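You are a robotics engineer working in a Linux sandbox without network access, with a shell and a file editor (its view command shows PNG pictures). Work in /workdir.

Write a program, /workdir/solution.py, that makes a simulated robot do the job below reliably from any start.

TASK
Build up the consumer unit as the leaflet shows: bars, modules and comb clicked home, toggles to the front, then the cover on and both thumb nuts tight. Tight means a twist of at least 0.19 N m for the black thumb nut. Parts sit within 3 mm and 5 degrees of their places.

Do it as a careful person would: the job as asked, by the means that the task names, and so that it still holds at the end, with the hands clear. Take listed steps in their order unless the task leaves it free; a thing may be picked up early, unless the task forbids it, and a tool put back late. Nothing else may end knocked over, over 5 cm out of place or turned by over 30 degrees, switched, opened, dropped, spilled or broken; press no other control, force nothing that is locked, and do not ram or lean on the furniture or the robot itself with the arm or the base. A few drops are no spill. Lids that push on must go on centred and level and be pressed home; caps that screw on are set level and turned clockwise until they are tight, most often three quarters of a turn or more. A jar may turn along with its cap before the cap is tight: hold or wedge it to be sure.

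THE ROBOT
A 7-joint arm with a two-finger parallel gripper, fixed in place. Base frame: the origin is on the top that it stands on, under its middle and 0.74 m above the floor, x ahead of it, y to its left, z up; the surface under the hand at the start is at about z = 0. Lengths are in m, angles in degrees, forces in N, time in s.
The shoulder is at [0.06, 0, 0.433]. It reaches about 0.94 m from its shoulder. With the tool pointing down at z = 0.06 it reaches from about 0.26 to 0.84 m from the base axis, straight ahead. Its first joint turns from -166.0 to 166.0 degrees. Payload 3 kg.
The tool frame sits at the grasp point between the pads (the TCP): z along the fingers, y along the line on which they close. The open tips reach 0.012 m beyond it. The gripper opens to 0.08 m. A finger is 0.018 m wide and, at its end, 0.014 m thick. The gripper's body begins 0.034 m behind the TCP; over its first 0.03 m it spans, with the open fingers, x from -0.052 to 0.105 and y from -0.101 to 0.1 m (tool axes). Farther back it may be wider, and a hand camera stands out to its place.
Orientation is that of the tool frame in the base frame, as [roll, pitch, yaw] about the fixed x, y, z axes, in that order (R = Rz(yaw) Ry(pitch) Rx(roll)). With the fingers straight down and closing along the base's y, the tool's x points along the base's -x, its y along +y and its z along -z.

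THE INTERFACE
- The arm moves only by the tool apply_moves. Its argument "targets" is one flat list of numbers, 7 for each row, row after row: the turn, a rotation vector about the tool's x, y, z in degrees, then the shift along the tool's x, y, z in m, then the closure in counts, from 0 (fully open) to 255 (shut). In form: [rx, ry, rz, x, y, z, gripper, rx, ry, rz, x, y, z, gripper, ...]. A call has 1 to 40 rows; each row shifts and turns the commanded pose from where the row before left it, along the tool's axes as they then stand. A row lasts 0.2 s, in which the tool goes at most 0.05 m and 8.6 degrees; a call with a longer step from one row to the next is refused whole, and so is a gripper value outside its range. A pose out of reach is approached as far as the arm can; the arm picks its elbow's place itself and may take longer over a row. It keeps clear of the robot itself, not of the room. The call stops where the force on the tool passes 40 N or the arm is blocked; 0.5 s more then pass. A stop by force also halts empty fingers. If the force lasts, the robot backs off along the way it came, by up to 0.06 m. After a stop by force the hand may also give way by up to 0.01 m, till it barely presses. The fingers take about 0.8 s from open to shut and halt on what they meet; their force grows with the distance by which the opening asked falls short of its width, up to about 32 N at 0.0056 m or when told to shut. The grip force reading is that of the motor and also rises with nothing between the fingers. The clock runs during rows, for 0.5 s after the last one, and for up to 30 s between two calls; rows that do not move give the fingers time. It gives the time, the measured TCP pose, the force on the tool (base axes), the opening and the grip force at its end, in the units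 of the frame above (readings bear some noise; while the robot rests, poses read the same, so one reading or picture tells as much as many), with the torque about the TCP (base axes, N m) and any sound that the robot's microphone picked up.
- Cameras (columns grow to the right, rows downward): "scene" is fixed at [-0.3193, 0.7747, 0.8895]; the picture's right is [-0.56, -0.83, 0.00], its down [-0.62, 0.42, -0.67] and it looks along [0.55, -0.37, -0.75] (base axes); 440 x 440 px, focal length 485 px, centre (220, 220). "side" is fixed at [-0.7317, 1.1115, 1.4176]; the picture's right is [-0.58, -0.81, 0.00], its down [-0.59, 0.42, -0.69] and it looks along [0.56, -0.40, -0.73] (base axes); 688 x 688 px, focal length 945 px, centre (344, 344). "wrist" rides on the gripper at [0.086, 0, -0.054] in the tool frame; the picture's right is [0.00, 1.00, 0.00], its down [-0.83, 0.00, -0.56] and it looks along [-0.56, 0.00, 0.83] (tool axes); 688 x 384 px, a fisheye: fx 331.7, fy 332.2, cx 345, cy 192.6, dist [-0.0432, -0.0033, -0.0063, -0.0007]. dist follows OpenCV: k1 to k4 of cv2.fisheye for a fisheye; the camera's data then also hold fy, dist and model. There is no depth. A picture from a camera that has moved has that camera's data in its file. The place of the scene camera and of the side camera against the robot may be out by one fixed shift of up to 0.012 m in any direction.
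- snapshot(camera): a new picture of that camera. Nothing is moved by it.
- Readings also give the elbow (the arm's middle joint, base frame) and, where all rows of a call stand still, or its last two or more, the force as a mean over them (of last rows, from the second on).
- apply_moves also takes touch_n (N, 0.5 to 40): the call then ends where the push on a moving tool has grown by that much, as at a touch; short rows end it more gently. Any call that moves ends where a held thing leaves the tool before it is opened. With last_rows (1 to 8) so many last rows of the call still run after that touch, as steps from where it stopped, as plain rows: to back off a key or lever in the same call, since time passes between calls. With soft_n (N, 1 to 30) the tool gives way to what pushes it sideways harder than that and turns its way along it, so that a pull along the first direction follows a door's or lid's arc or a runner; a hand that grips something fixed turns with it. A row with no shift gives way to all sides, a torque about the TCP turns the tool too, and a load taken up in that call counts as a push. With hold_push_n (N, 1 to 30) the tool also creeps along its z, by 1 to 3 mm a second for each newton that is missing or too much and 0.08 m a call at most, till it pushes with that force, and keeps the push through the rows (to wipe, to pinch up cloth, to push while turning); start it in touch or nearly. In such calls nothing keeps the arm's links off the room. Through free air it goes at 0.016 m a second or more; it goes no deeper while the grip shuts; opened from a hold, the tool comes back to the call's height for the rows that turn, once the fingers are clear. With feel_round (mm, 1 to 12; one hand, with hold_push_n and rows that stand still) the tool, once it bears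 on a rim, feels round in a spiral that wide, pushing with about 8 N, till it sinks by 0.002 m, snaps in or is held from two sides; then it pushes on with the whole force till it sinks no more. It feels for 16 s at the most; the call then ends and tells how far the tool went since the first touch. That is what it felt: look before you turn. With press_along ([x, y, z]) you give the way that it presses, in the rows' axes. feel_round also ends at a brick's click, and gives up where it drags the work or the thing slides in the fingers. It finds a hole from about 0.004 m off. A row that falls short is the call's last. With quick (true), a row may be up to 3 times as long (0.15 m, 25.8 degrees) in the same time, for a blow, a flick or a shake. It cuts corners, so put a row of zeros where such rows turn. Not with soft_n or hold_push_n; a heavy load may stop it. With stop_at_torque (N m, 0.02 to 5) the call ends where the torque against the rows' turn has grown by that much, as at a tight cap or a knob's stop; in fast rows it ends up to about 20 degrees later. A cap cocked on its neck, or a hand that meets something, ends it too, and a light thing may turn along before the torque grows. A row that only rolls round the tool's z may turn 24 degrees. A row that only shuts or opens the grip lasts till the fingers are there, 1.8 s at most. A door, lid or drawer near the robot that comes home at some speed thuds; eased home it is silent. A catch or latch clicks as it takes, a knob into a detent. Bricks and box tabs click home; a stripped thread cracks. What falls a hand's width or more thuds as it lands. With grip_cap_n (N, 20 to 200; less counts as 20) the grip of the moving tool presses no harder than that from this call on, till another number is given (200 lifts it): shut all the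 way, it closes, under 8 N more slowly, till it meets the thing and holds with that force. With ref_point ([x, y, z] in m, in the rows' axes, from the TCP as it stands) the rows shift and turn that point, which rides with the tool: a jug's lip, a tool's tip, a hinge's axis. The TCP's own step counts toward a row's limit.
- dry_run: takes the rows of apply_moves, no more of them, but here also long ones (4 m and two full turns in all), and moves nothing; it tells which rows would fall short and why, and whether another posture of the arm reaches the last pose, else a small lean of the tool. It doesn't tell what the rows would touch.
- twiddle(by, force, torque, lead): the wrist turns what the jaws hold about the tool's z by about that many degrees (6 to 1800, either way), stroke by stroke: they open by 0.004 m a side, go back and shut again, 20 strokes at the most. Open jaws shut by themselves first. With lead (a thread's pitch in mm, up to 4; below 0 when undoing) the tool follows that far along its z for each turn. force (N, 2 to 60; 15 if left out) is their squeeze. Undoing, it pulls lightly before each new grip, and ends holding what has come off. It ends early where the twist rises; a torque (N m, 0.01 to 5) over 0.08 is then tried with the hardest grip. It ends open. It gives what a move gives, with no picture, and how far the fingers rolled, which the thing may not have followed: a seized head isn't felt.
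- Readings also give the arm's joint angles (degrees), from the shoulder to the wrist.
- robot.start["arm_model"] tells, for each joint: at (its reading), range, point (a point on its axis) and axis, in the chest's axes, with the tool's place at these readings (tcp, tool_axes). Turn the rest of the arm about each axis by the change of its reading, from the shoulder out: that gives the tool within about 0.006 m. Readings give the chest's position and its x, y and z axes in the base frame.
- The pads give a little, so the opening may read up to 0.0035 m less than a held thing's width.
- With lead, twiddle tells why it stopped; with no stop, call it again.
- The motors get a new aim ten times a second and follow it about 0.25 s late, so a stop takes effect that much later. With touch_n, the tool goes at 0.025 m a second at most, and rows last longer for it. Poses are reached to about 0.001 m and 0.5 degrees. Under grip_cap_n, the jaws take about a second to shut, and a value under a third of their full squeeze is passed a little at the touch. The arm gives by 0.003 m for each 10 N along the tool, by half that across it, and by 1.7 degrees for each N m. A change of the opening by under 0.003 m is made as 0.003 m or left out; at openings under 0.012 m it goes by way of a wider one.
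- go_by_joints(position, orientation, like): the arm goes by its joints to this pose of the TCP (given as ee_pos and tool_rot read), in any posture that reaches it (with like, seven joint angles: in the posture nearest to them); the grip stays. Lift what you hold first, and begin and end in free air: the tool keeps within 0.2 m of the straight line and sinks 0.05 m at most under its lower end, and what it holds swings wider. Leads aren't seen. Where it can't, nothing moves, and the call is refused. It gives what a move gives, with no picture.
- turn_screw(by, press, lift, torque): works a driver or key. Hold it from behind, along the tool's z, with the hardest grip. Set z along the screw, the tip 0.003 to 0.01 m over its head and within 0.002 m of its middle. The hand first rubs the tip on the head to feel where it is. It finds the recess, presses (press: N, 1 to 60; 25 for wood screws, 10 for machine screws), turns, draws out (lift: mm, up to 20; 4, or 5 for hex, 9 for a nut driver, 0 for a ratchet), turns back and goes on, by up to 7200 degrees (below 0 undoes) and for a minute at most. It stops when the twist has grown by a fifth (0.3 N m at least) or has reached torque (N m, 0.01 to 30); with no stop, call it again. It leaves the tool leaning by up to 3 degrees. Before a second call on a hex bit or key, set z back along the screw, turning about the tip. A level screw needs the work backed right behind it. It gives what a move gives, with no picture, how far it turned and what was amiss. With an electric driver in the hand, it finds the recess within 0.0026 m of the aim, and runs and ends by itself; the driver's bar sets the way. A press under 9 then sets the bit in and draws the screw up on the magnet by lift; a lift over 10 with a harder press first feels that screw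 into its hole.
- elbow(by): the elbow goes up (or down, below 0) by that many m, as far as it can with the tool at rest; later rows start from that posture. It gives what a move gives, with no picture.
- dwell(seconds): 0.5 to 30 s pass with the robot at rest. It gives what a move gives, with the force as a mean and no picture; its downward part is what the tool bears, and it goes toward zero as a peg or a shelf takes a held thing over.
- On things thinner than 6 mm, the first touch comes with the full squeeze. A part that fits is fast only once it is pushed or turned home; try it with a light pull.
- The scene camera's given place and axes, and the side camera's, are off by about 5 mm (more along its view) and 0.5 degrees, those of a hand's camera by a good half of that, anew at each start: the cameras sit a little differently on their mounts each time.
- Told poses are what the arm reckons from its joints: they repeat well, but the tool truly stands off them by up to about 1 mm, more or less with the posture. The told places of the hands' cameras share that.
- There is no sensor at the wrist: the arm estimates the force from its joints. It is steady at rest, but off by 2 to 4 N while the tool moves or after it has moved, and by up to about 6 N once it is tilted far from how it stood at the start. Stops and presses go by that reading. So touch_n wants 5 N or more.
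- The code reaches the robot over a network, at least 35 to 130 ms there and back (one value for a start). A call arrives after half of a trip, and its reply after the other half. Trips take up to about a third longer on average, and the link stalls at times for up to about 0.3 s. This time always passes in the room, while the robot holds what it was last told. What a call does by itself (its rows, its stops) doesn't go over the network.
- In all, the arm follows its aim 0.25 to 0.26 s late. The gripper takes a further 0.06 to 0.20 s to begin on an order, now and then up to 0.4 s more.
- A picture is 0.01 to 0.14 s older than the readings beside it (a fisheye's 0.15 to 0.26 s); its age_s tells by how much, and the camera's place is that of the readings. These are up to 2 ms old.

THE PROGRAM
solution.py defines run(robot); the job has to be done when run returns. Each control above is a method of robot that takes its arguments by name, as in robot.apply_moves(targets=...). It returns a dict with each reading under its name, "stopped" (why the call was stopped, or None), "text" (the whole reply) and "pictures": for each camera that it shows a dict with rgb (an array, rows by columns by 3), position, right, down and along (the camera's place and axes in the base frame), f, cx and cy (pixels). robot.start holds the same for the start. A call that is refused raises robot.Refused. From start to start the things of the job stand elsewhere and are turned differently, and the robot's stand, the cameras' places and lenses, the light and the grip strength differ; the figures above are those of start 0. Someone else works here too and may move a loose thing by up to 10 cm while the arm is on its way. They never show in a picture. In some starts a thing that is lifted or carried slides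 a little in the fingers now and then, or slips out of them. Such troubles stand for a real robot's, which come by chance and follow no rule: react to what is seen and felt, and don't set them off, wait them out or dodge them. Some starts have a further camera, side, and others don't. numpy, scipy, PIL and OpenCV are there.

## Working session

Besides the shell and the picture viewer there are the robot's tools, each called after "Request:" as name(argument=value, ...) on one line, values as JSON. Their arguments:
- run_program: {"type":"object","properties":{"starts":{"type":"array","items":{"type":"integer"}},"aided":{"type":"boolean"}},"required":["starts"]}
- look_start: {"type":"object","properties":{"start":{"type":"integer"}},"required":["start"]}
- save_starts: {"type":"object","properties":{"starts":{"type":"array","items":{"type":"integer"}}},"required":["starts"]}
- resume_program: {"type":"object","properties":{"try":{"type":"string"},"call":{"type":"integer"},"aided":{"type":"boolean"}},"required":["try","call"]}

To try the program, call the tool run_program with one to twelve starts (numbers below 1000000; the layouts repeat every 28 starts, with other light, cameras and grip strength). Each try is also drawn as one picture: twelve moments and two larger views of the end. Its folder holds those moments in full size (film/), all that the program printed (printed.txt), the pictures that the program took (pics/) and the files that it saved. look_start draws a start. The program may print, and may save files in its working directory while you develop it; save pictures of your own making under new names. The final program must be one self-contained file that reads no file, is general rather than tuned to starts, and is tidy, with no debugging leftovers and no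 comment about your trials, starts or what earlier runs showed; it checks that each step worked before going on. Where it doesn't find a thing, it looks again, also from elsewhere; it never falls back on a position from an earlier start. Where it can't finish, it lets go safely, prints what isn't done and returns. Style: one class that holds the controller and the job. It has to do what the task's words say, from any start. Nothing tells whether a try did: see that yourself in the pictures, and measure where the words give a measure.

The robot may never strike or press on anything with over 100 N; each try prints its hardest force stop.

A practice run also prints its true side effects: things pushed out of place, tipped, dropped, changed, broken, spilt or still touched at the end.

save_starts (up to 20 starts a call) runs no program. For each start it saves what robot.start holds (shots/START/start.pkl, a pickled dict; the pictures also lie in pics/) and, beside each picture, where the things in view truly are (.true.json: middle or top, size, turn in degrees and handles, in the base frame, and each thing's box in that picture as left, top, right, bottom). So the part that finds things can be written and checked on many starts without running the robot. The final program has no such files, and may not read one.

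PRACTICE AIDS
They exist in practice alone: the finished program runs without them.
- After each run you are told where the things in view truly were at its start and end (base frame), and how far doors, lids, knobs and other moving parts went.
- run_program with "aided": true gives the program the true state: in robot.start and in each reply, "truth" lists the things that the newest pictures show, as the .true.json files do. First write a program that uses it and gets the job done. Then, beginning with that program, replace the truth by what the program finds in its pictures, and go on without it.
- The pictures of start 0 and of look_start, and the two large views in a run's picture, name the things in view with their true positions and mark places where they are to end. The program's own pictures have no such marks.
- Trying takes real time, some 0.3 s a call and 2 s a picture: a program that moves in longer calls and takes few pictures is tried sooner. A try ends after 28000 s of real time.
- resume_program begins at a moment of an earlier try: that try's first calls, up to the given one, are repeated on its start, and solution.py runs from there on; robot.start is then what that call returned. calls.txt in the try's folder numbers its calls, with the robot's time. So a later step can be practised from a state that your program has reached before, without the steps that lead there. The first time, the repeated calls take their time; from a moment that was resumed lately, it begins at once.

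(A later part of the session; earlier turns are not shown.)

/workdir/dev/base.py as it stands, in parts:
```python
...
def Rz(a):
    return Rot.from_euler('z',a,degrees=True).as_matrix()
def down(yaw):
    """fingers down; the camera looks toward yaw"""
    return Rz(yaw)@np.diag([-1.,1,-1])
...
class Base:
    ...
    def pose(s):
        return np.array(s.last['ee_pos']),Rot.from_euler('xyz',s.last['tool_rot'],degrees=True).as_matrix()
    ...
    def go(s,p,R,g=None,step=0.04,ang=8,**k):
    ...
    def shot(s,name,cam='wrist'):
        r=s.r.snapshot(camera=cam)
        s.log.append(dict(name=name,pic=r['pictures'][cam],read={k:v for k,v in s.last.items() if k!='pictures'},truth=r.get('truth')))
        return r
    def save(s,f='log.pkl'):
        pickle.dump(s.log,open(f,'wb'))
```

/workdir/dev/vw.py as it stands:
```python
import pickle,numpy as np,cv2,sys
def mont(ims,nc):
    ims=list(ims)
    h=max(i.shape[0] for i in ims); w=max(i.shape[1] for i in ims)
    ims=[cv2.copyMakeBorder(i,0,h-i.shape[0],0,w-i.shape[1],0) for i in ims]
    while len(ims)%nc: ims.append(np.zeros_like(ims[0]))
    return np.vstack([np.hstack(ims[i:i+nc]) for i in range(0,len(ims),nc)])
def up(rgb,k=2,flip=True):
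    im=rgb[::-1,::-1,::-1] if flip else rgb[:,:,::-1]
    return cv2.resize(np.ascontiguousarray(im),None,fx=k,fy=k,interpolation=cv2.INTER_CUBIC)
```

View /workdir/v/b.png

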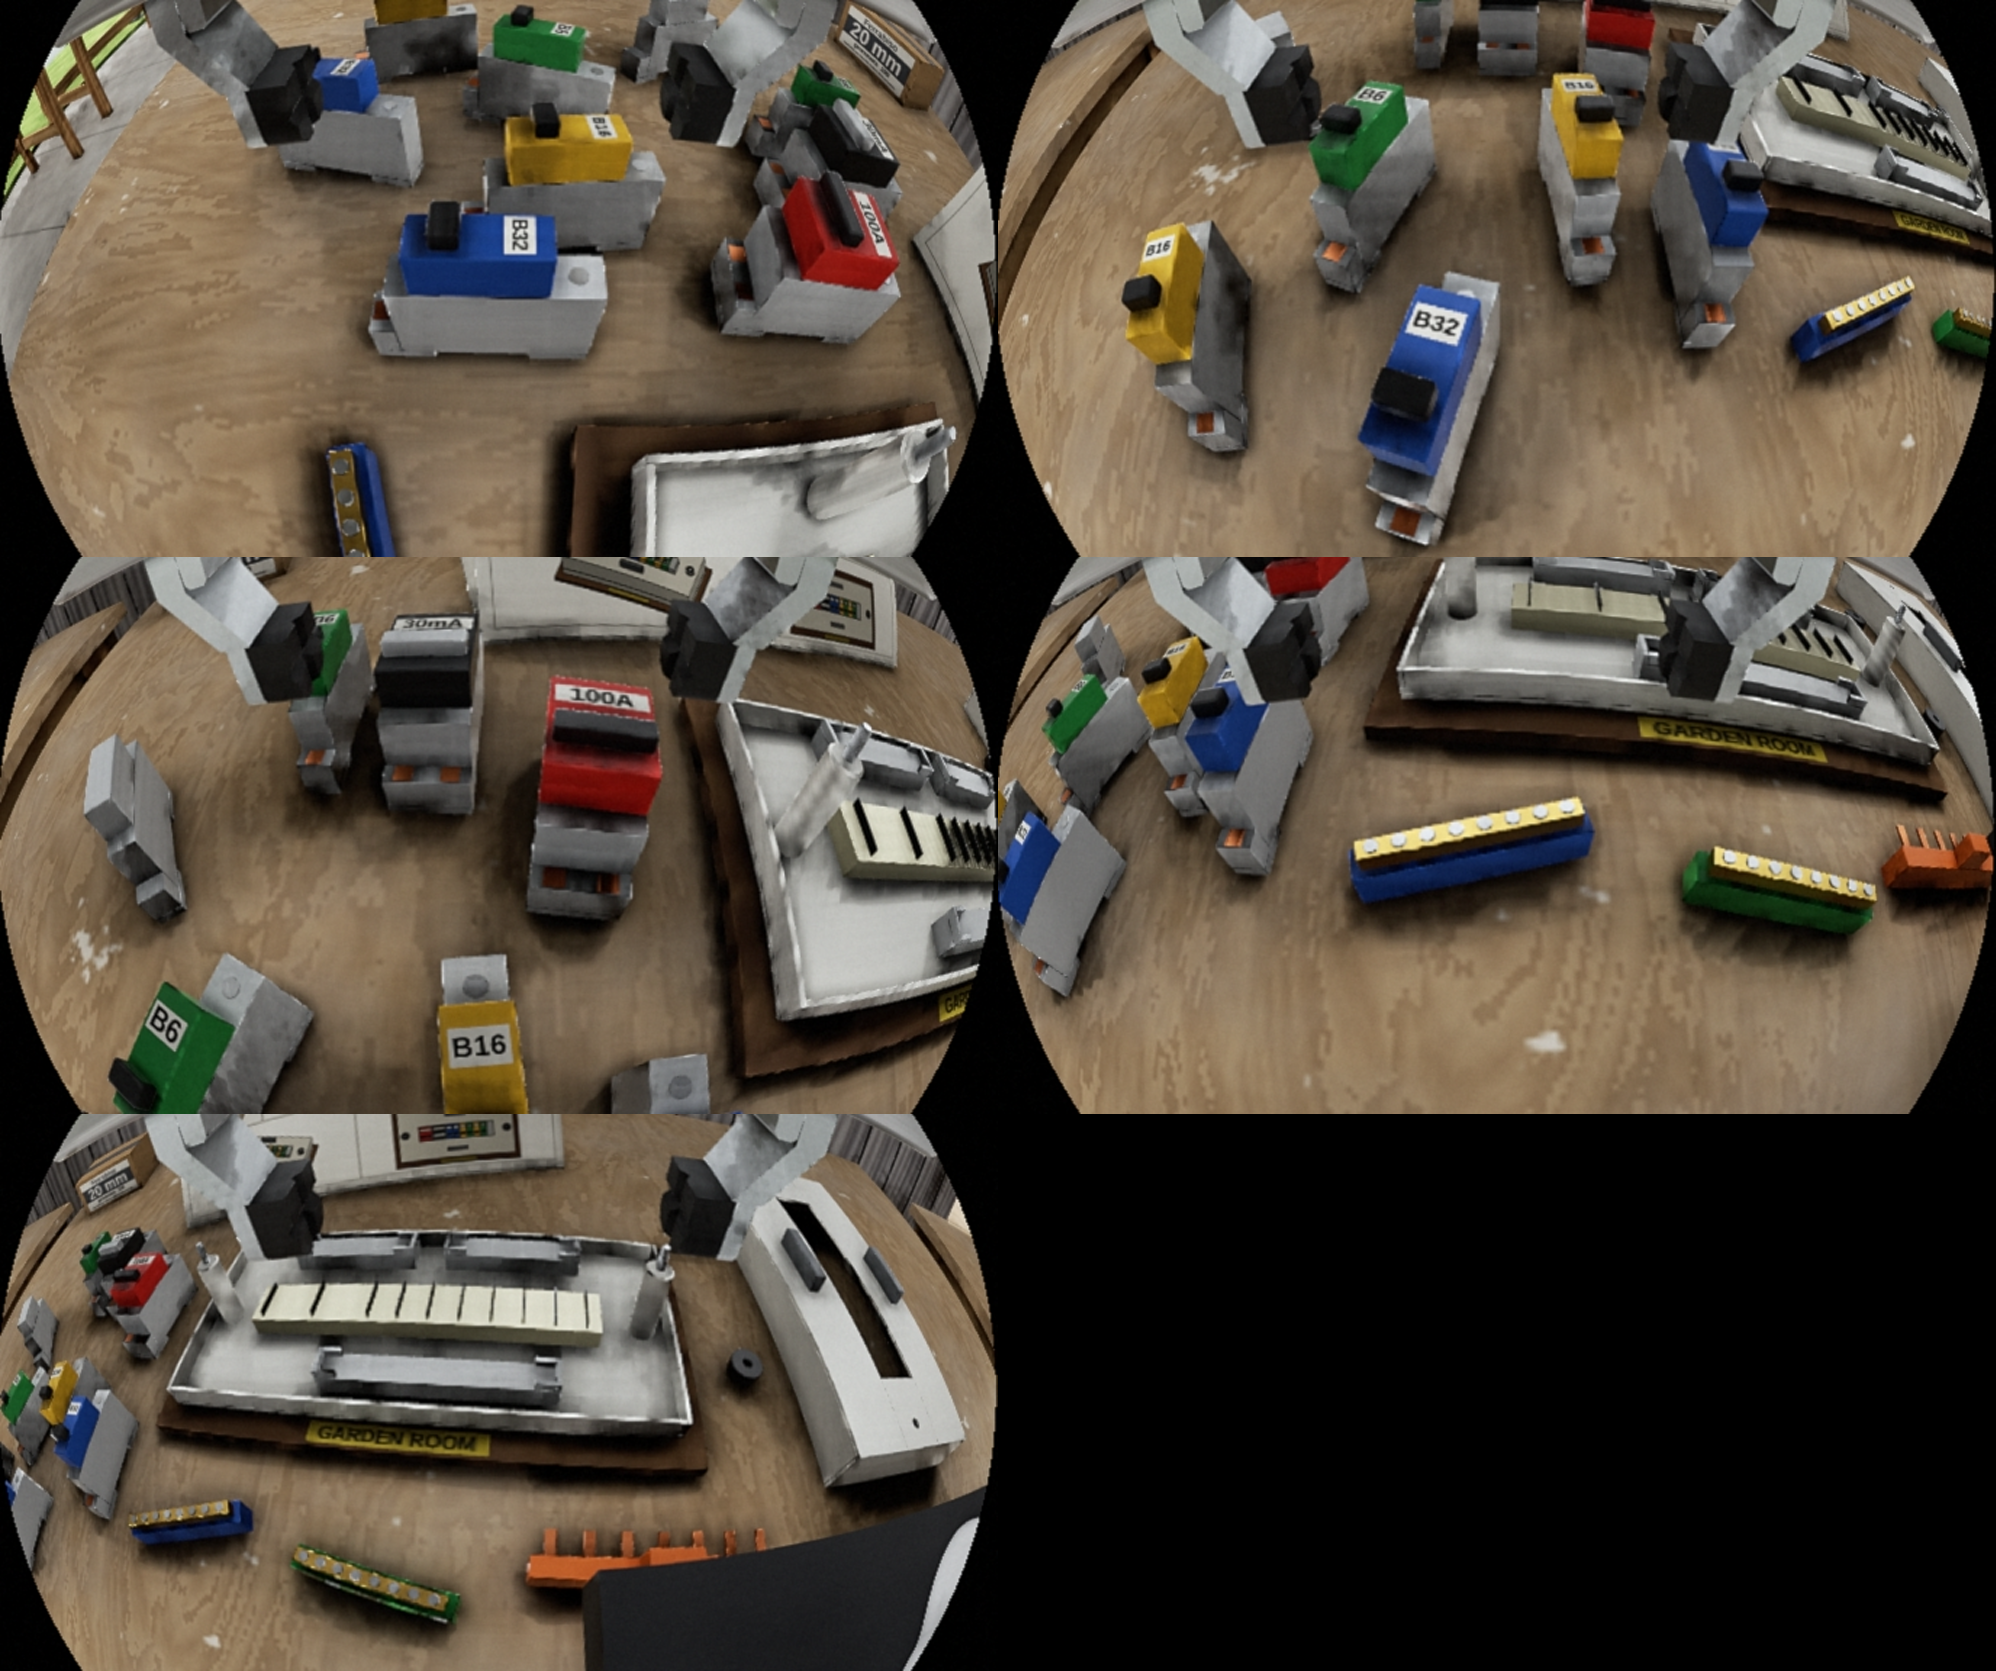

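```bash
cd /workdir; cat > dev/cam.py <<'E'
import numpy as np, cv2, pickle
from scipy.spatial.transform import Rotation as Rot
class Cam:
    def __init__(s,pic,corr=None):
        s.rgb=pic['rgb']; R=np.array([pic['right'],pic['down'],pic['along']],float).T
        u,_,vt=np.linalg.svd(R); s.R0=u@vt; s.p0=np.array(pic['position'],float)
        s.f=np.array([pic['f'],pic.get('fy',pic['f'])]); s.c=np.array([pic['cx'],pic['cy']]); s.k=pic.get('dist')
        s.set(np.zeros(6) if corr is None else corr)
    def set(s,corr):
        s.p=s.p0+s.R0@corr[:3]; s.R=s.R0@Rot.from_rotvec(corr[3:6]).as_matrix(); return s
    def proj(s,X):
        q=(np.asarray(X,float)-s.p)@s.R
        if s.k is None: return q[...,:2]/q[...,2:]*s.f+s.c
        r=np.hypot(q[...,0],q[...,1])+1e-12; t=np.arctan2(r,q[...,2]); t2=t*t; k=s.k
        td=t*(1+t2*(k[0]+t2*(k[1]+t2*(k[2]+t2*k[3]))))
        return q[...,:2]*(td/r)[...,None]*s.f+s.c
    def ray(s,uv):
        m=(np.asarray(uv,float)-s.c)/s.f
        if s.k is None:
            d=np.concatenate([m,np.ones_like(m[...,:1])],-1); d/=np.linalg.norm(d,axis=-1,keepdims=True)
        else:
            td=np.linalg.norm(m,axis=-1)+1e-12; t=td.copy(); k=s.k
            for _ in range(8):
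                t2=t*t; t=td/(1+t2*(k[0]+t2*(k[1]+t2*(k[2]+t2*k[3]))))
            d=np.concatenate([m*(np.sin(t)/td)[...,None],np.cos(t)[...,None]],-1)
        return d@s.R.T
    def onz(s,uv,z):
        d=s.ray(uv); return s.p+d*((z-s.p[2])/d[...,2])[...,None]
    def plane(s,o,ex,ey,xr,yr,res):
        xs=np.arange(xr[0],xr[1],res); ys=np.arange(yr[1],yr[0],-res)
        X=np.asarray(o)+xs[None,:,None]*np.asarray(ex)+ys[:,None,None]*np.asarray(ey)
        uv=s.proj(X).astype(np.float32)
        return cv2.remap(s.rgb,uv[...,0],uv[...,1],cv2.INTER_CUBIC)[:,:,::-1].copy()
def tri(cams,uvs):
    A=np.zeros((3,3)); b=np.zeros(3)
    for c,uv in zip(cams,uvs):
        d=c.ray(np.array(uv,float)); M=np.eye(3)-np.outer(d,d); A+=M; b+=M@c.p
    return np.linalg.solve(A,b)
E
cat > dev/kin.py <<'E'
import numpy as np,pickle
from scipy.spatial.transform import Rotation as Rot
class Arm:
    def __init__(s,start):
        m=start['arm_model']; s.at=np.array(m['at']); s.rng=np.array(m['range']); c=np.array(start['chest position'])
        s.pt=np.array(m['point'])+c; s.ax=np.array(m['axis']); s.ax/=np.linalg.norm(s.ax,axis=1)[:,None]
        s.tcp=np.array(m['tcp'])+c; s.T=np.array(m['tool_axes']).T
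    def fk(s,q):
        R=np.eye(3); t=np.zeros(3); P=[];A=[]
        Qs=Rot.from_rotvec(s.ax*np.radians(q-s.at)[:,None]).as_matrix()
        for i in range(7):
            P.append(R@s.pt[i]+t); A.append(R@s.ax[i]); Q=Qs[i]
            t=t+R@(s.pt[i]-Q@s.pt[i]); R=R@Q
        return R@s.tcp+t,R@s.T,np.array(P),np.array(A)
    def ik(s,p,R,q0,it=100):
        q=np.array(q0,float)
        for _ in range(it):
            x,Q,P,A=s.fk(q); e=np.r_[p-x,0.3*Rot.from_matrix(R@Q.T).as_rotvec()]
            if np.linalg.norm(e)<1e-4: break
            J=np.vstack([np.cross(A,x-P).T,0.3*A.T]); w=np.ones(7)
            for k in range(3):
                Jw=J*w; dq=w*(Jw.T@np.linalg.solve(Jw@Jw.T+1e-4*np.eye(6),e))
                hit=((q<=s.rng[:,0])&(dq<0))|((q>=s.rng[:,1])&(dq>0))
                if not hit.any(): break
                w[hit]=0
            dq=np.degrees(dq); dq*=min(1,10/np.abs(dq).max()); q=np.clip(q+dq,s.rng[:,0],s.rng[:,1])
        return q,np.linalg.norm(e)
E
python3 - <<'E'
import sys; sys.path.insert(0,'dev')
from cam import *; from kin import *; from base import down
L=pickle.load(open('runs/004_start0/log.pkl','rb'))
st=pickle.load(open('shots/0/start.pkl','rb')); A=Arm(st)
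np.set_printoptions(precision=4,suppress=True,linewidth=150)
for l in L[::3]:
    r=l['read']; x,Q,_,_=A.fk(np.array(r['joint angles'])); R=Rot.from_euler('xyz',r['tool_rot'],degrees=True).as_matrix()
    c=Cam(l['pic'])
    print((x-r['ee_pos'])*1e3,Rot.from_matrix(Q@R.T).as_rotvec(degrees=True), R.T@(c.p-r['ee_pos']), Rot.from_matrix(R.T@c.R).as_euler('xyz',degrees=True))
for s in range(0,8):
    st=pickle.load(open(f'shots/{s}/start.pkl','rb')); c=Cam(st['pictures']['wrist']);R=Rot.from_euler('xyz',st['tool_rot'],degrees=True).as_matrix()
    print(s,R.T@(c.p-st['ee_pos']), Rot.from_matrix(R.T@c.R).as_euler('xyz',degrees=True),c.f,c.c,c.k,st['arm_model']['point'][0],st['chest position'],st['arm_model']['range'][6])
# plate corners
for s in (0,1,3,5):
    st=pickle.load(open(f'shots/{s}/start.pkl','rb')); c=Cam(st['pictures']['side']); k=c.rgb.shape[0]/688
    pts={0:[(457,347),(586,467),(540,299)],1:[(1218-688,437),(1225-688,296)],3:[(562,1093-688),(505,927-688)],5:[(1829-1376,1003-688),(2020-1376,1083-688)]}[s]
    print(s,c.rgb.shape,c.onz(np.array(pts)*k,0.1))
E
```

```text
[ 0.9763 -0.1055  0.4959] [ 0.1305 -0.0554 -0.0403] [ 0.0864 -0.0011 -0.0527] [-34.1973   0.0958  89.9727]
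[ 0.1664 -0.0562 -0.1742] [-0.0506  0.0623 -0.    ] [ 0.0866 -0.0012 -0.0525] [-34.2178   0.0013  90.0272]
[ 0.1681  0.3686 -0.0934] [0.0099 0.0018 0.1351] [ 0.0866 -0.001  -0.0524] [-34.2176  -0.0221  89.9901]
[ 0.489  -0.2366 -0.4027] [ 0.0171  0.0672 -0.1005] [ 0.0866 -0.0013 -0.0525] [-34.3016   0.0473  90.062 ]
[ 0.2037 -0.0645 -0.0254] [0.0422 0.04   0.0499] [ 0.0862 -0.0015 -0.0526] [-34.1674   0.0551  89.9977]
0 [ 0.0864 -0.0013 -0.0526] [-34.2669   0.0465  90.0478] [331.7 332.2] [345.  192.6] [-0.0432 -0.0033 -0.0063 -0.0007] [0.06, 0.0, 0.0] [0.0002, -0.0, 0.4329] [-209.0, 119.0]
1 [ 0.0865 -0.0009 -0.0528] [-34.3067   0.0132  90.0548] [331.7 332.2] [345.  192.6] [-0.0432 -0.0033 -0.0063 -0.0007] [0.06, 0.0, 0.0] [-0.0001, 0.0, 0.433] [-209.0, 119.0]
2 [ 0.0868 -0.0013 -0.0527] [-34.1334  -0.0537  89.97  ] [331.7 332.2] [345.  192.6] [-0.0432 -0.0033 -0.0063 -0.0007] [0.06, 0.0, 0.0] [0.0001, -0.0, 0.4331] [-209.0, 119.0]
3 [ 0.0868 -0.0015 -0.0527] [-34.1807   0.0807  90.0896] [331.7 332.2] [345.  192.6] [-0.0432 -0.0033 -0.0063 -0.0007] [0.06, 0.0, 0.0] [0.0, -0.0, 0.4331] [-209.0, 119.0]
4 [ 0.0865 -0.0012 -0.0522] [-34.2081  -0.0364  89.9647] [331.7 332.2] [345.  192.6] [-0.0432 -0.0033 -0.0063 -0.0007] [0.06, 0.0, 0.0] [0.0001, -0.0001, 0.4329] [-209.0, 119.0]
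5 [ 0.0865 -0.0012 -0.0525] [-34.2082   0.0552  89.9958] [331.7 332.2] [345.  192.6] [-0.0432 -0.0033 -0.0063 -0.0007] [0.06, 0.0, 0.0] [0.0001, 0.0, 0.433] [-209.0, 119.0]
6 [ 0.0862 -0.0011 -0.0528] [-34.2368   0.1231  89.8687] [331.7 332.2] [345.  192.6] [-0.0432 -0.0033 -0.0063 -0.0007] [0.06, 0.0, 0.0] [0.0001, -0.0, 0.4331] [-209.0, 119.0]
7 [ 0.0866 -0.0011 -0.0525] [-34.3478   0.0375  90.0316] [331.7 332.2] [345.  192.6] [-0.0432 -0.0033 -0.0063 -0.0007] [0.06, 0.0, 0.0] [-0.0, 0.0001, 0.4329] [-209.0, 119.0]
0 (688, 688, 3) [[ 0.1468  0.2137  0.1   ]
 [-0.1967  0.2177  0.1   ]
 [ 0.1505 -0.0077  0.1   ]]
1 (688, 688, 3) [[ 0.1519  0.2306  0.1   ]
 [ 0.1528 -0.1079  0.1   ]]
3 (688, 688, 3) [[ 0.1632  0.2169  0.1   ]
 [ 0.1528 -0.1331  0.1   ]]
5 (688, 688, 3) [[ 0.1753  0.2338  0.1   ]
 [-0.2045  0.1896  0.1   ]]
```

```bash
cd /workdir; python3 - <<'E'
import json,pickle,cv2,numpy as np
for s in range(30):
    st=pickle.load(open(f'shots/{s}/start.pkl','rb')); g=cv2.cvtColor(st['pictures']['wrist']['rgb'],cv2.COLOR_RGB2GRAY).astype(np.float32)
    r=g[270:320,150:250]; a=np.abs(cv2.Laplacian(g,cv2.CV_32F))[50:330,100:580]
    print(s,round(float(np.percentile(a,99)/np.mean(g)),2),round(float(np.percentile(a,30)),1),int(g.mean()),end=' | ')
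print()
for s in (4,24):
  for t in json.load(open(f'shots/{s}/pics/000_scene.true.json'))['things']: print(t['name'],t['centre'],t['yaw'],end='; ')
  print()
E
cat > solution.py <<'E'
import sys
sys.path.insert(0,'/workdir/dev')
from base import *
def run(robot):
    b=Base(robot)
    T=robot.start['truth']
    def view(name,c,yaw,z,back=0.0,side=0.0):
        p=np.array([c[0],c[1],z])+Rz(yaw)@np.array([-back,side,0])
        p0,R0=b.pose()
        y0=np.degrees(np.arctan2(-R0[1,0],-R0[0,0]))
        if y0<-120:y0+=360
        if abs(yaw-y0)>100:
            b.go((p0+p)/2*[1,1,0]+[0,0,max(z,p0[2],0.2)],down((yaw+y0)/2))
        b.go(p,down(yaw)); b.shot(name)
    get=lambda n,i=0:[t for t in T if t['name']==n][i]['centre']
    u=np.array(get('consumer unit'))
    view('unit',u,0,0.2,0.04)
    for dy in (-0.1,0,0.1):
        view('unit',u+[0,dy,0],0,0.115,0.04)
    view('unit',u+[0,0.05,0],0,0.075,-0.03)
    view('unit',u+[0,-0.04,0],0,0.075,-0.03)
    view('unit',u+[0,-0.02,0],0,0.075,0.03)
    view('unit',u,0,0.13,0.0)
    view('unit',u+[0,-0.08,0],90,0.13,0.0)
    view('unit',u+[0,0.03,0],90,0.12,0.0)
    view('unit',u+[0,0.13,0],90,0.12,0.0)
    view('unit',u+[0,0.05,0],180,0.12,0.0)
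    view('unit',u+[0,-0.05,0],180,0.12,0.0)
    view('unit',u+[0,0.0,0],180,0.2,0.0)
    view('unit',u+[0,0.0,0],-70,0.13,0.0)
    view('unit',u+[0,-0.12,0],-80,0.13,0.0)
    c=np.array(get('white front cover'))
    view('cover',c,-80,0.2,0.03)
    view('cover',c,-80,0.12,0.06)
    view('cover',c+[0.1,0,0],-80,0.11,0.03)
    view('cover',c+[0.05,0,0],0,0.15,0.0)
    view('cover',c+[0.0,0,0],90,0.15,0.0)
    n=np.array(get('black thumb nut',0))
    view('nut',n,0,0.13,0.0)
    view('nut',n,90,0.13,-0.03)
    view('x',u,90,0.2)
    for nm,i in (('main isolator',0),('yellow breaker',0),('blank module',0)):
        m=np.array(get(nm,i))
        for yaw in (90,150,0,-40):
            view(nm,m,yaw,0.105,-0.015)
    m=np.array(get('green earth bar'))
    view('x',m,0,0.15)
    for yaw in (0,90,170): view('bar',m,yaw,0.1,-0.02)
    m=np.array(get('orange busbar comb'))
    view('x',m+[.1,0,0],180,0.2)
    view('comb',m+[0.03,0.03,0],180,0.16)
    view('comb',m+[0.06,0.06,0],200,0.12)
    view('comb',m+[0.06,0.1,0],130,0.16)
    b.save()
E
```

```text
0 0.72 2.0 104 | 1 0.65 3.0 102 | 2 0.78 2.0 78 | 3 0.55 4.0 107 | 4 1.12 4.0 129 | 5 0.73 2.0 76 | 6 0.38 3.0 90 | 7 0.97 3.0 114 | 8 0.56 2.0 105 | 9 0.71 3.0 129 | 10 0.89 4.0 90 | 11 0.79 2.0 102 | 12 0.46 2.0 111 | 13 0.75 2.0 86 | 14 1.26 2.0 102 | 15 0.95 2.0 93 | 16 1.16 3.0 92 | 17 0.38 2.0 113 | 18 0.51 3.0 84 | 19 0.63 2.0 104 | 20 0.69 4.0 123 | 21 0.85 2.0 96 | 22 0.74 3.0 105 | 23 0.45 3.0 94 | 24 0.38 2.0 93 | 25 0.38 3.0 130 | 26 0.6 2.0 83 | 27 0.75 4.0 90 | 28 0.53 2.0 109 | 29 0.65 2.0 93 | 
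consumer unit [0.367, 0.283, 0.045] -89.0; white front cover [0.391, -0.075, 0.031] -9.0; main isolator [0.388, 0.522, 0.037] -94.0; trip module [0.38, 0.601, 0.037] -94.0; blue breaker [0.185, 0.512, 0.037] -89.0; blue breaker [0.21, 0.68, 0.037] -89.0; yellow breaker [0.157, 0.573, 0.037] -97.0; green breaker [0.289, 0.529, 0.037] -107.0; yellow breaker [0.148, 0.735, 0.037] -78.0; green breaker [0.461, 0.673, 0.037] -96.0; blank module [0.344, 0.685, 0.033] -75.0; blue neutral bar [0.23, 0.349, 0.013] -100.0; green earth bar [0.14, 0.32, 0.013] -87.0; orange busbar comb [0.208, 0.153, 0.02] -97.0; black thumb nut [0.28, 0.062, 0.008] -90.0; black thumb nut [0.372, 0.062, 0.008] -92.0; 
consumer unit [0.464, -0.056, 0.045] -133.0; white front cover [0.195, -0.278, 0.031] -49.0; main isolator [0.671, 0.092, 0.037] -152.0; trip module [0.727, 0.148, 0.037] -143.0; blue breaker [0.537, 0.209, 0.037] -143.0; blue breaker [0.545, 0.361, 0.037] -121.0; yellow breaker [0.478, 0.289, 0.037] -138.0; green breaker [0.586, 0.257, 0.037] -161.0; yellow breaker [0.663, 0.327, 0.037] -112.0; green breaker [0.822, 0.16, 0.037] -132.0; blank module [0.764, 0.251, 0.033] -105.0; blue neutral bar [0.455, 0.154, 0.013] -151.0; green earth bar [0.364, 0.089, 0.013] -119.0; orange busbar comb [0.266, 0.118, 0.02] -109.0; black thumb nut [0.243, -0.07, 0.008] -129.0; black thumb nut [0.308, -0.214, 0.008] -125.0; 
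```

Request:
run_program(starts=[4], aided=true)

```text
start 4: the program ran to its end; ended at 118 s after 94 calls; force stops 0; side effects: none; picture: runs/005_start4/film.png
truly, at the start (base frame, m): consumer unit middle [0.367, 0.283, 0.045], turned -89.0 degrees; white front cover middle [0.391, -0.075, 0.031], turned -9.0 degrees; main isolator middle [0.388, 0.522, 0.037], turned -94.0 degrees; trip module middle [0.38, 0.601, 0.037], turned -94.0 degrees; blue breaker middle [0.185, 0.512, 0.037], turned -89.0 degrees; blue breaker middle [0.21, 0.68, 0.037], turned -89.0 degrees; yellow breaker middle [0.157, 0.573, 0.037], turned -97.0 degrees; green breaker middle [0.289, 0.529, 0.037], turned -107.0 degrees; yellow breaker middle [0.148, 0.735, 0.037], turned -78.0 degrees; green breaker middle [0.461, 0.673, 0.037], turned -96.0 degrees; blank module middle [0.344, 0.685, 0.033], turned -75.0 degrees; blue neutral bar middle [0.23, 0.349, 0.013], turned -100.0 degrees; green earth bar middle [0.14, 0.32, 0.013], turned -87.0 degrees; orange busbar comb middle [0.208, 0.153, 0.02], turned -97.0 degrees; black thumb nut middle [0.28, 0.062, 0.008], turned -90.0 degrees; black thumb nut middle [0.372, 0.062, 0.008], turned -92.0 degrees
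truly, at the end (base frame, m): consumer unit middle [0.367, 0.283, 0.045], turned -89.0 degrees; white front cover middle [0.391, -0.075, 0.031], turned -9.0 degrees; main isolator middle [0.388, 0.522, 0.037], turned -94.0 degrees; trip module middle [0.38, 0.601, 0.037], turned -94.0 degrees; blue breaker middle [0.185, 0.512, 0.037], turned -89.0 degrees; blue breaker middle [0.21, 0.68, 0.037], turned -89.0 degrees; yellow breaker middle [0.157, 0.573, 0.037], turned -97.0 degrees; green breaker middle [0.289, 0.529, 0.037], turned -107.0 degrees; yellow breaker middle [0.148, 0.735, 0.037], turned -78.0 degrees; green breaker middle [0.461, 0.673, 0.037], turned -96.0 degrees; blank module middle [0.344, 0.685, 0.033], turned -75.0 degrees; blue neutral bar middle [0.23, 0.349, 0.013], turned -100.0 degrees; green earth bar middle [0.14, 0.32, 0.013], turned -87.0 degrees; orange busbar comb middle [0.208, 0.153, 0.02], turned -97.0 degrees; black thumb nut middle [0.28, 0.062, 0.008], turned -90.0 degrees; black thumb nut middle [0.372, 0.062, 0.008], turned -92.0 degrees
deg [0.5 0.  0.3] F [0.5, -0.2, 0.3] gap 0.0799 q [57.1, 41.5, 19.9, 115.8, -29.4, 27.1, 98.5] None t 79.6
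go [0.1685 0.5634 0.105 ] err mm [ 0.4 -0.2  0.4] deg [-0.58  0.09 -0.2 ] F [-1.1, -0.5, -1.0] gap 0.0799 q [79.9, 37.8, -0.7, 118.7, 1.1, 24.2, 118.5] None t 81.6
go [0.2564 0.6316 0.2   ] err mm [-0.9 -0.2  0.1] deg [ 0.22 -0.23  0.3 ] F [-0.8, -0.6, -0.5] gap 0.0799 q [63.8, 37.0, 9.9, 101.5, -9.1, 42.0, 53.3] None t 84.2
go [0.344 0.7   0.105] err mm [ 0.  -0.2 -0.4] deg [-0.3  0.1 -0.1] F [-0.8, -1.1, -0.2] gap 0.0799 q [55.9, 66.4, 18.6, 64.8, -21.7, 52.3, -12.6] None t 86.6
go [0.331  0.6925 0.105 ] err mm [0.1 0.7 0.5] deg [ 0.09 -0.05  0.2 ] F [-0.7, -0.8, -0.3] gap 0.0799 q [49.8, 66.0, 27.6, 69.7, -32.5, 51.7, -66.9] None t 89.0
go [0.345  0.6891 0.2   ] err mm [ 0.3 -0.6 -0.7] deg [ 0.25  0.14 -0.3 ] F [-2.1, 0.0, 0.7] gap 0.0799 q [54.8, 53.0, 17.8, 74.5, -17.1, 55.0, 0.9] None t 91.8
go [0.359 0.685 0.105] err mm [-0.2  0.   0.5] deg [-0.1  0.1  0. ] F [-0.8, 1.0, -0.2] gap 0.0799 q [64.0, 62.4, 3.4, 69.4, -4.0, 48.5, 68.3] None t 94.4
go [0.3555 0.6754 0.105 ] err mm [0.  0.1 0. ] deg [ 0.23 -0.19  0.1 ] F [-0.4, -0.3, 1.4] gap 0.0799 q [69.1, 60.1, -3.6, 74.1, 4.3, 45.7, 104.2] None t 96.4
go [0.14 0.32 0.15] err mm [-0.9 -0.1  0.9] deg [0.1 0.  0.1] F [0.3, -0.1, 0.1] gap 0.0799 q [71.0, 8.4, 3.4, 166.9, -6.3, 4.7, 80.5] None t 99.5
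go [0.16 0.32 0.1 ] err mm [ 0.5 -0.2 -0.2] deg [-0.2  0.2  0. ] F [-1.3, 0.5, 0.6] gap 0.0799 q [71.6, 21.7, -1.3, 162.3, -8.8, -3.7, 79.1] None t 100.6
go [0.14 0.34 0.1 ] err mm [ 0.5  0.5 -0.4] deg [-0.2 -0.3  0.1] F [0.4, -1.1, 0.7] gap 0.0799 q [65.5, 23.3, 0.4, 156.3, -48.9, 0.7, 24.7] None t 103.8
go [0.1203 0.3235 0.1   ] err mm [-0.1 -0.1 -0.8] deg [ 0.05  0.3  -0.1 ] F [-0.9, 0.8, -0.5] gap 0.0799 q [55.0, 24.1, 8.7, 155.3, -73.9, 3.4, -33.1] None t 106.5
go [0.308 0.153 0.2  ] err mm [-0.6  0.   1. ] deg [ 0.3 -0.3 -0.2] F [-0.5, -1.5, -0.6] gap 0.0799 q [154.2, 22.5, -104.9, 171.2, 57.8, 25.9, -186.6] None t 112.1
go [0.238 0.183 0.16 ] err mm [-0.4 -0.3  0.5] deg [-0.1 -0.2  0.2] F [0.0, 0.1, -0.8] gap 0.0799 q [141.4, 11.0, -73.7, 173.2, 70.4, 11.0, -182.3] None t 113.5
go [0.268 0.213 0.12 ] err mm [-0.2 -0.4 -0.9] deg [-0.36  0.4   0.  ] F [-0.4, -0.3, 1.8] gap 0.0799 q [66.4, 17.2, -4.6, 162.7, 68.9, 1.7, -206.8] None t 115.3
go [0.268 0.253 0.16 ] err mm [-0.1 -0.5  0.1] deg [-0.06  0.08 -0.3 ] F [-1.2, -0.2, -0.9] gap 0.0799 q [105.0, 9.7, -43.5, 165.2, 41.1, 10.3, -108.4] None t 117.8
```

```bash
cd /workdir; cat > dev/ba.py <<'E'
import sys; sys.path.insert(0,'/workdir/dev')
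from cam import *
from scipy.optimize import least_squares
np.set_printoptions(precision=3,suppress=True,linewidth=150)
def run(path):
    L=pickle.load(open(path,'rb')); C=[Cam(l['pic']) for l in L]
    st=np.array([cv2.cvtColor(c.rgb,cv2.COLOR_RGB2GRAY) for c in C]).astype(float)
    mask=np.zeros((384,688),np.uint8); mask[4:270,50:640]=255
    sift=cv2.SIFT_create(2500,contrastThreshold=0.015); F=[]
    for c in C:
        g=cv2.resize(cv2.cvtColor(c.rgb,cv2.COLOR_RGB2GRAY),None,fx=1,fy=1)
        k,d=sift.detectAndCompute(g,mask); F.append((np.array([p.pt for p in k])-0.25,d))
    bf=cv2.BFMatcher(); M=[]
    for i in range(len(C)):
        for j in range(i+1,len(C)):
            if np.linalg.norm(C[i].p-C[j].p)>0.3: continue
            m=[a for a,b in bf.knnMatch(F[i][1],F[j][1],k=2) if a.distance<0.7*b.distance]
            if len(m)<8: continue
            u=F[i][0][[a.queryIdx for a in m]]; v=F[j][0][[a.trainIdx for a in m]]
            A=C[i].onz(u,0);B=C[j].onz(v,0); ok=(np.linalg.norm(A-B,axis=1)<0.012)&(np.linalg.norm(A-C[i].p,axis=1)<0.45)&(np.linalg.norm(A-C[j].p,axis=1)<0.45)
            if ok.sum()>=8: M.append((i,j,u[ok][:60],v[ok][:60]))
    print(len(M),sum(len(m[2]) for m in M))
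    def res(x):
        for n,c in enumerate(C): c.set(x[:6])
        o=[]
        for i,j,u,v in M:
            o.append((C[j].proj(C[i].onz(u,x[6]))-v).ravel())
        return np.concatenate(o)
    r=least_squares(res,np.zeros(7),loss='cauchy',f_scale=1.0,x_scale=1e-3)
    print(r.x[:3]*1e3,np.degrees(r.x[3:6]),r.x[6]*1e3,np.median(np.abs(r.fun)),np.median(np.abs(res(np.zeros(7)))))
    return r.x
if __name__=='__main__':
    for p in sys.argv[1:]: np.save(p.replace('log.pkl','corr.npy'),run(p))
E
time python3 dev/ba.py runs/005_start4/log.pkl runs/004_start0/log.pkl
```

```text
124 3205
[ 0.885  4.263 -6.801] [-0.21  0.02  0.14] 3.6595898558831452 0.8075774395952351 2.570608824891991
23 700
[ -0.323 -15.592  24.684] [-0.243  0.125 -0.045] -27.783592473835785 0.9972700348982926 1.4320636464062488
real	0m8.895s
user	0m15.675s
sys	0m0.359s
```

```bash
cd /workdir; sed -i 's/C\[i\].onz(u,x\[6\])/C[i].onz(u,0)/; s/np.zeros(7),loss/np.zeros(6),loss/; s/,r.x\[6\]\*1e3//' dev/ba.py; python3 dev/ba.py runs/005_start4/log.pkl runs/004_start0/log.pkl; cat shots/*/pics/000_scene.true.json | grep -o '"foot_top_z": \[[^]]*\]' | sort | uniq -c
python3 - <<'E'
import sys; sys.path.insert(0,'dev')
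from vw import *
L=pickle.load(open('runs/005_start4/log.pkl','rb'))
print([(i,l['name']) for i,l in enumerate(L)])
cv2.imwrite('v/b.png',mont([up(L[i]['pic']['rgb'],1.45) for i in (4,6,11,18,21,40)],2))
E
```

```text
124 3205
[ 0.886  2.216 -3.789] [-0.208  0.019  0.142] 0.8103215776134931 2.570608824891991
23 700
[-0.178 -0.133  1.556] [-0.267  0.081 -0.063] 1.019897007249014 1.4320636464062488
     60 "foot_top_z": [0.0, 0.016]
     60 "foot_top_z": [0.0, 0.026]
     30 "foot_top_z": [0.0, 0.04]
     30 "foot_top_z": [0.0, 0.062]
     30 "foot_top_z": [0.0, 0.065]
    240 "foot_top_z": [0.0, 0.073]
     30 "foot_top_z": [0.0, 0.089]
[(0, 'unit'), (1, 'unit'), (2, 'unit'), (3, 'unit'), (4, 'unit'), (5, 'unit'), (6, 'unit'), (7, 'unit'), (8, 'unit'), (9, 'unit'), (10, 'unit'), (11, 'unit'), (12, 'unit'), (13, 'unit'), (14, 'unit'), (15, 'unit'), (16, 'cover'), (17, 'cover'), (18, 'cover'), (19, 'cover'), (20, 'cover'), (21, 'nut'), (22, 'nut'), (23, 'x'), (24, 'main isolator'), (25, 'main isolator'), (26, 'main isolator'), (27, 'main isolator'), (28, 'yellow breaker'), (29, 'yellow breaker'), (30, 'yellow breaker'), (31, 'yellow breaker'), (32, 'blank module'), (33, 'blank module'), (34, 'blank module'), (35, 'blank module'), (36, 'x'), (37, 'bar'), (38, 'bar'), (39, 'bar'), (40, 'x'), (41, 'comb'), (42, 'comb'), (43, 'comb')]
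```

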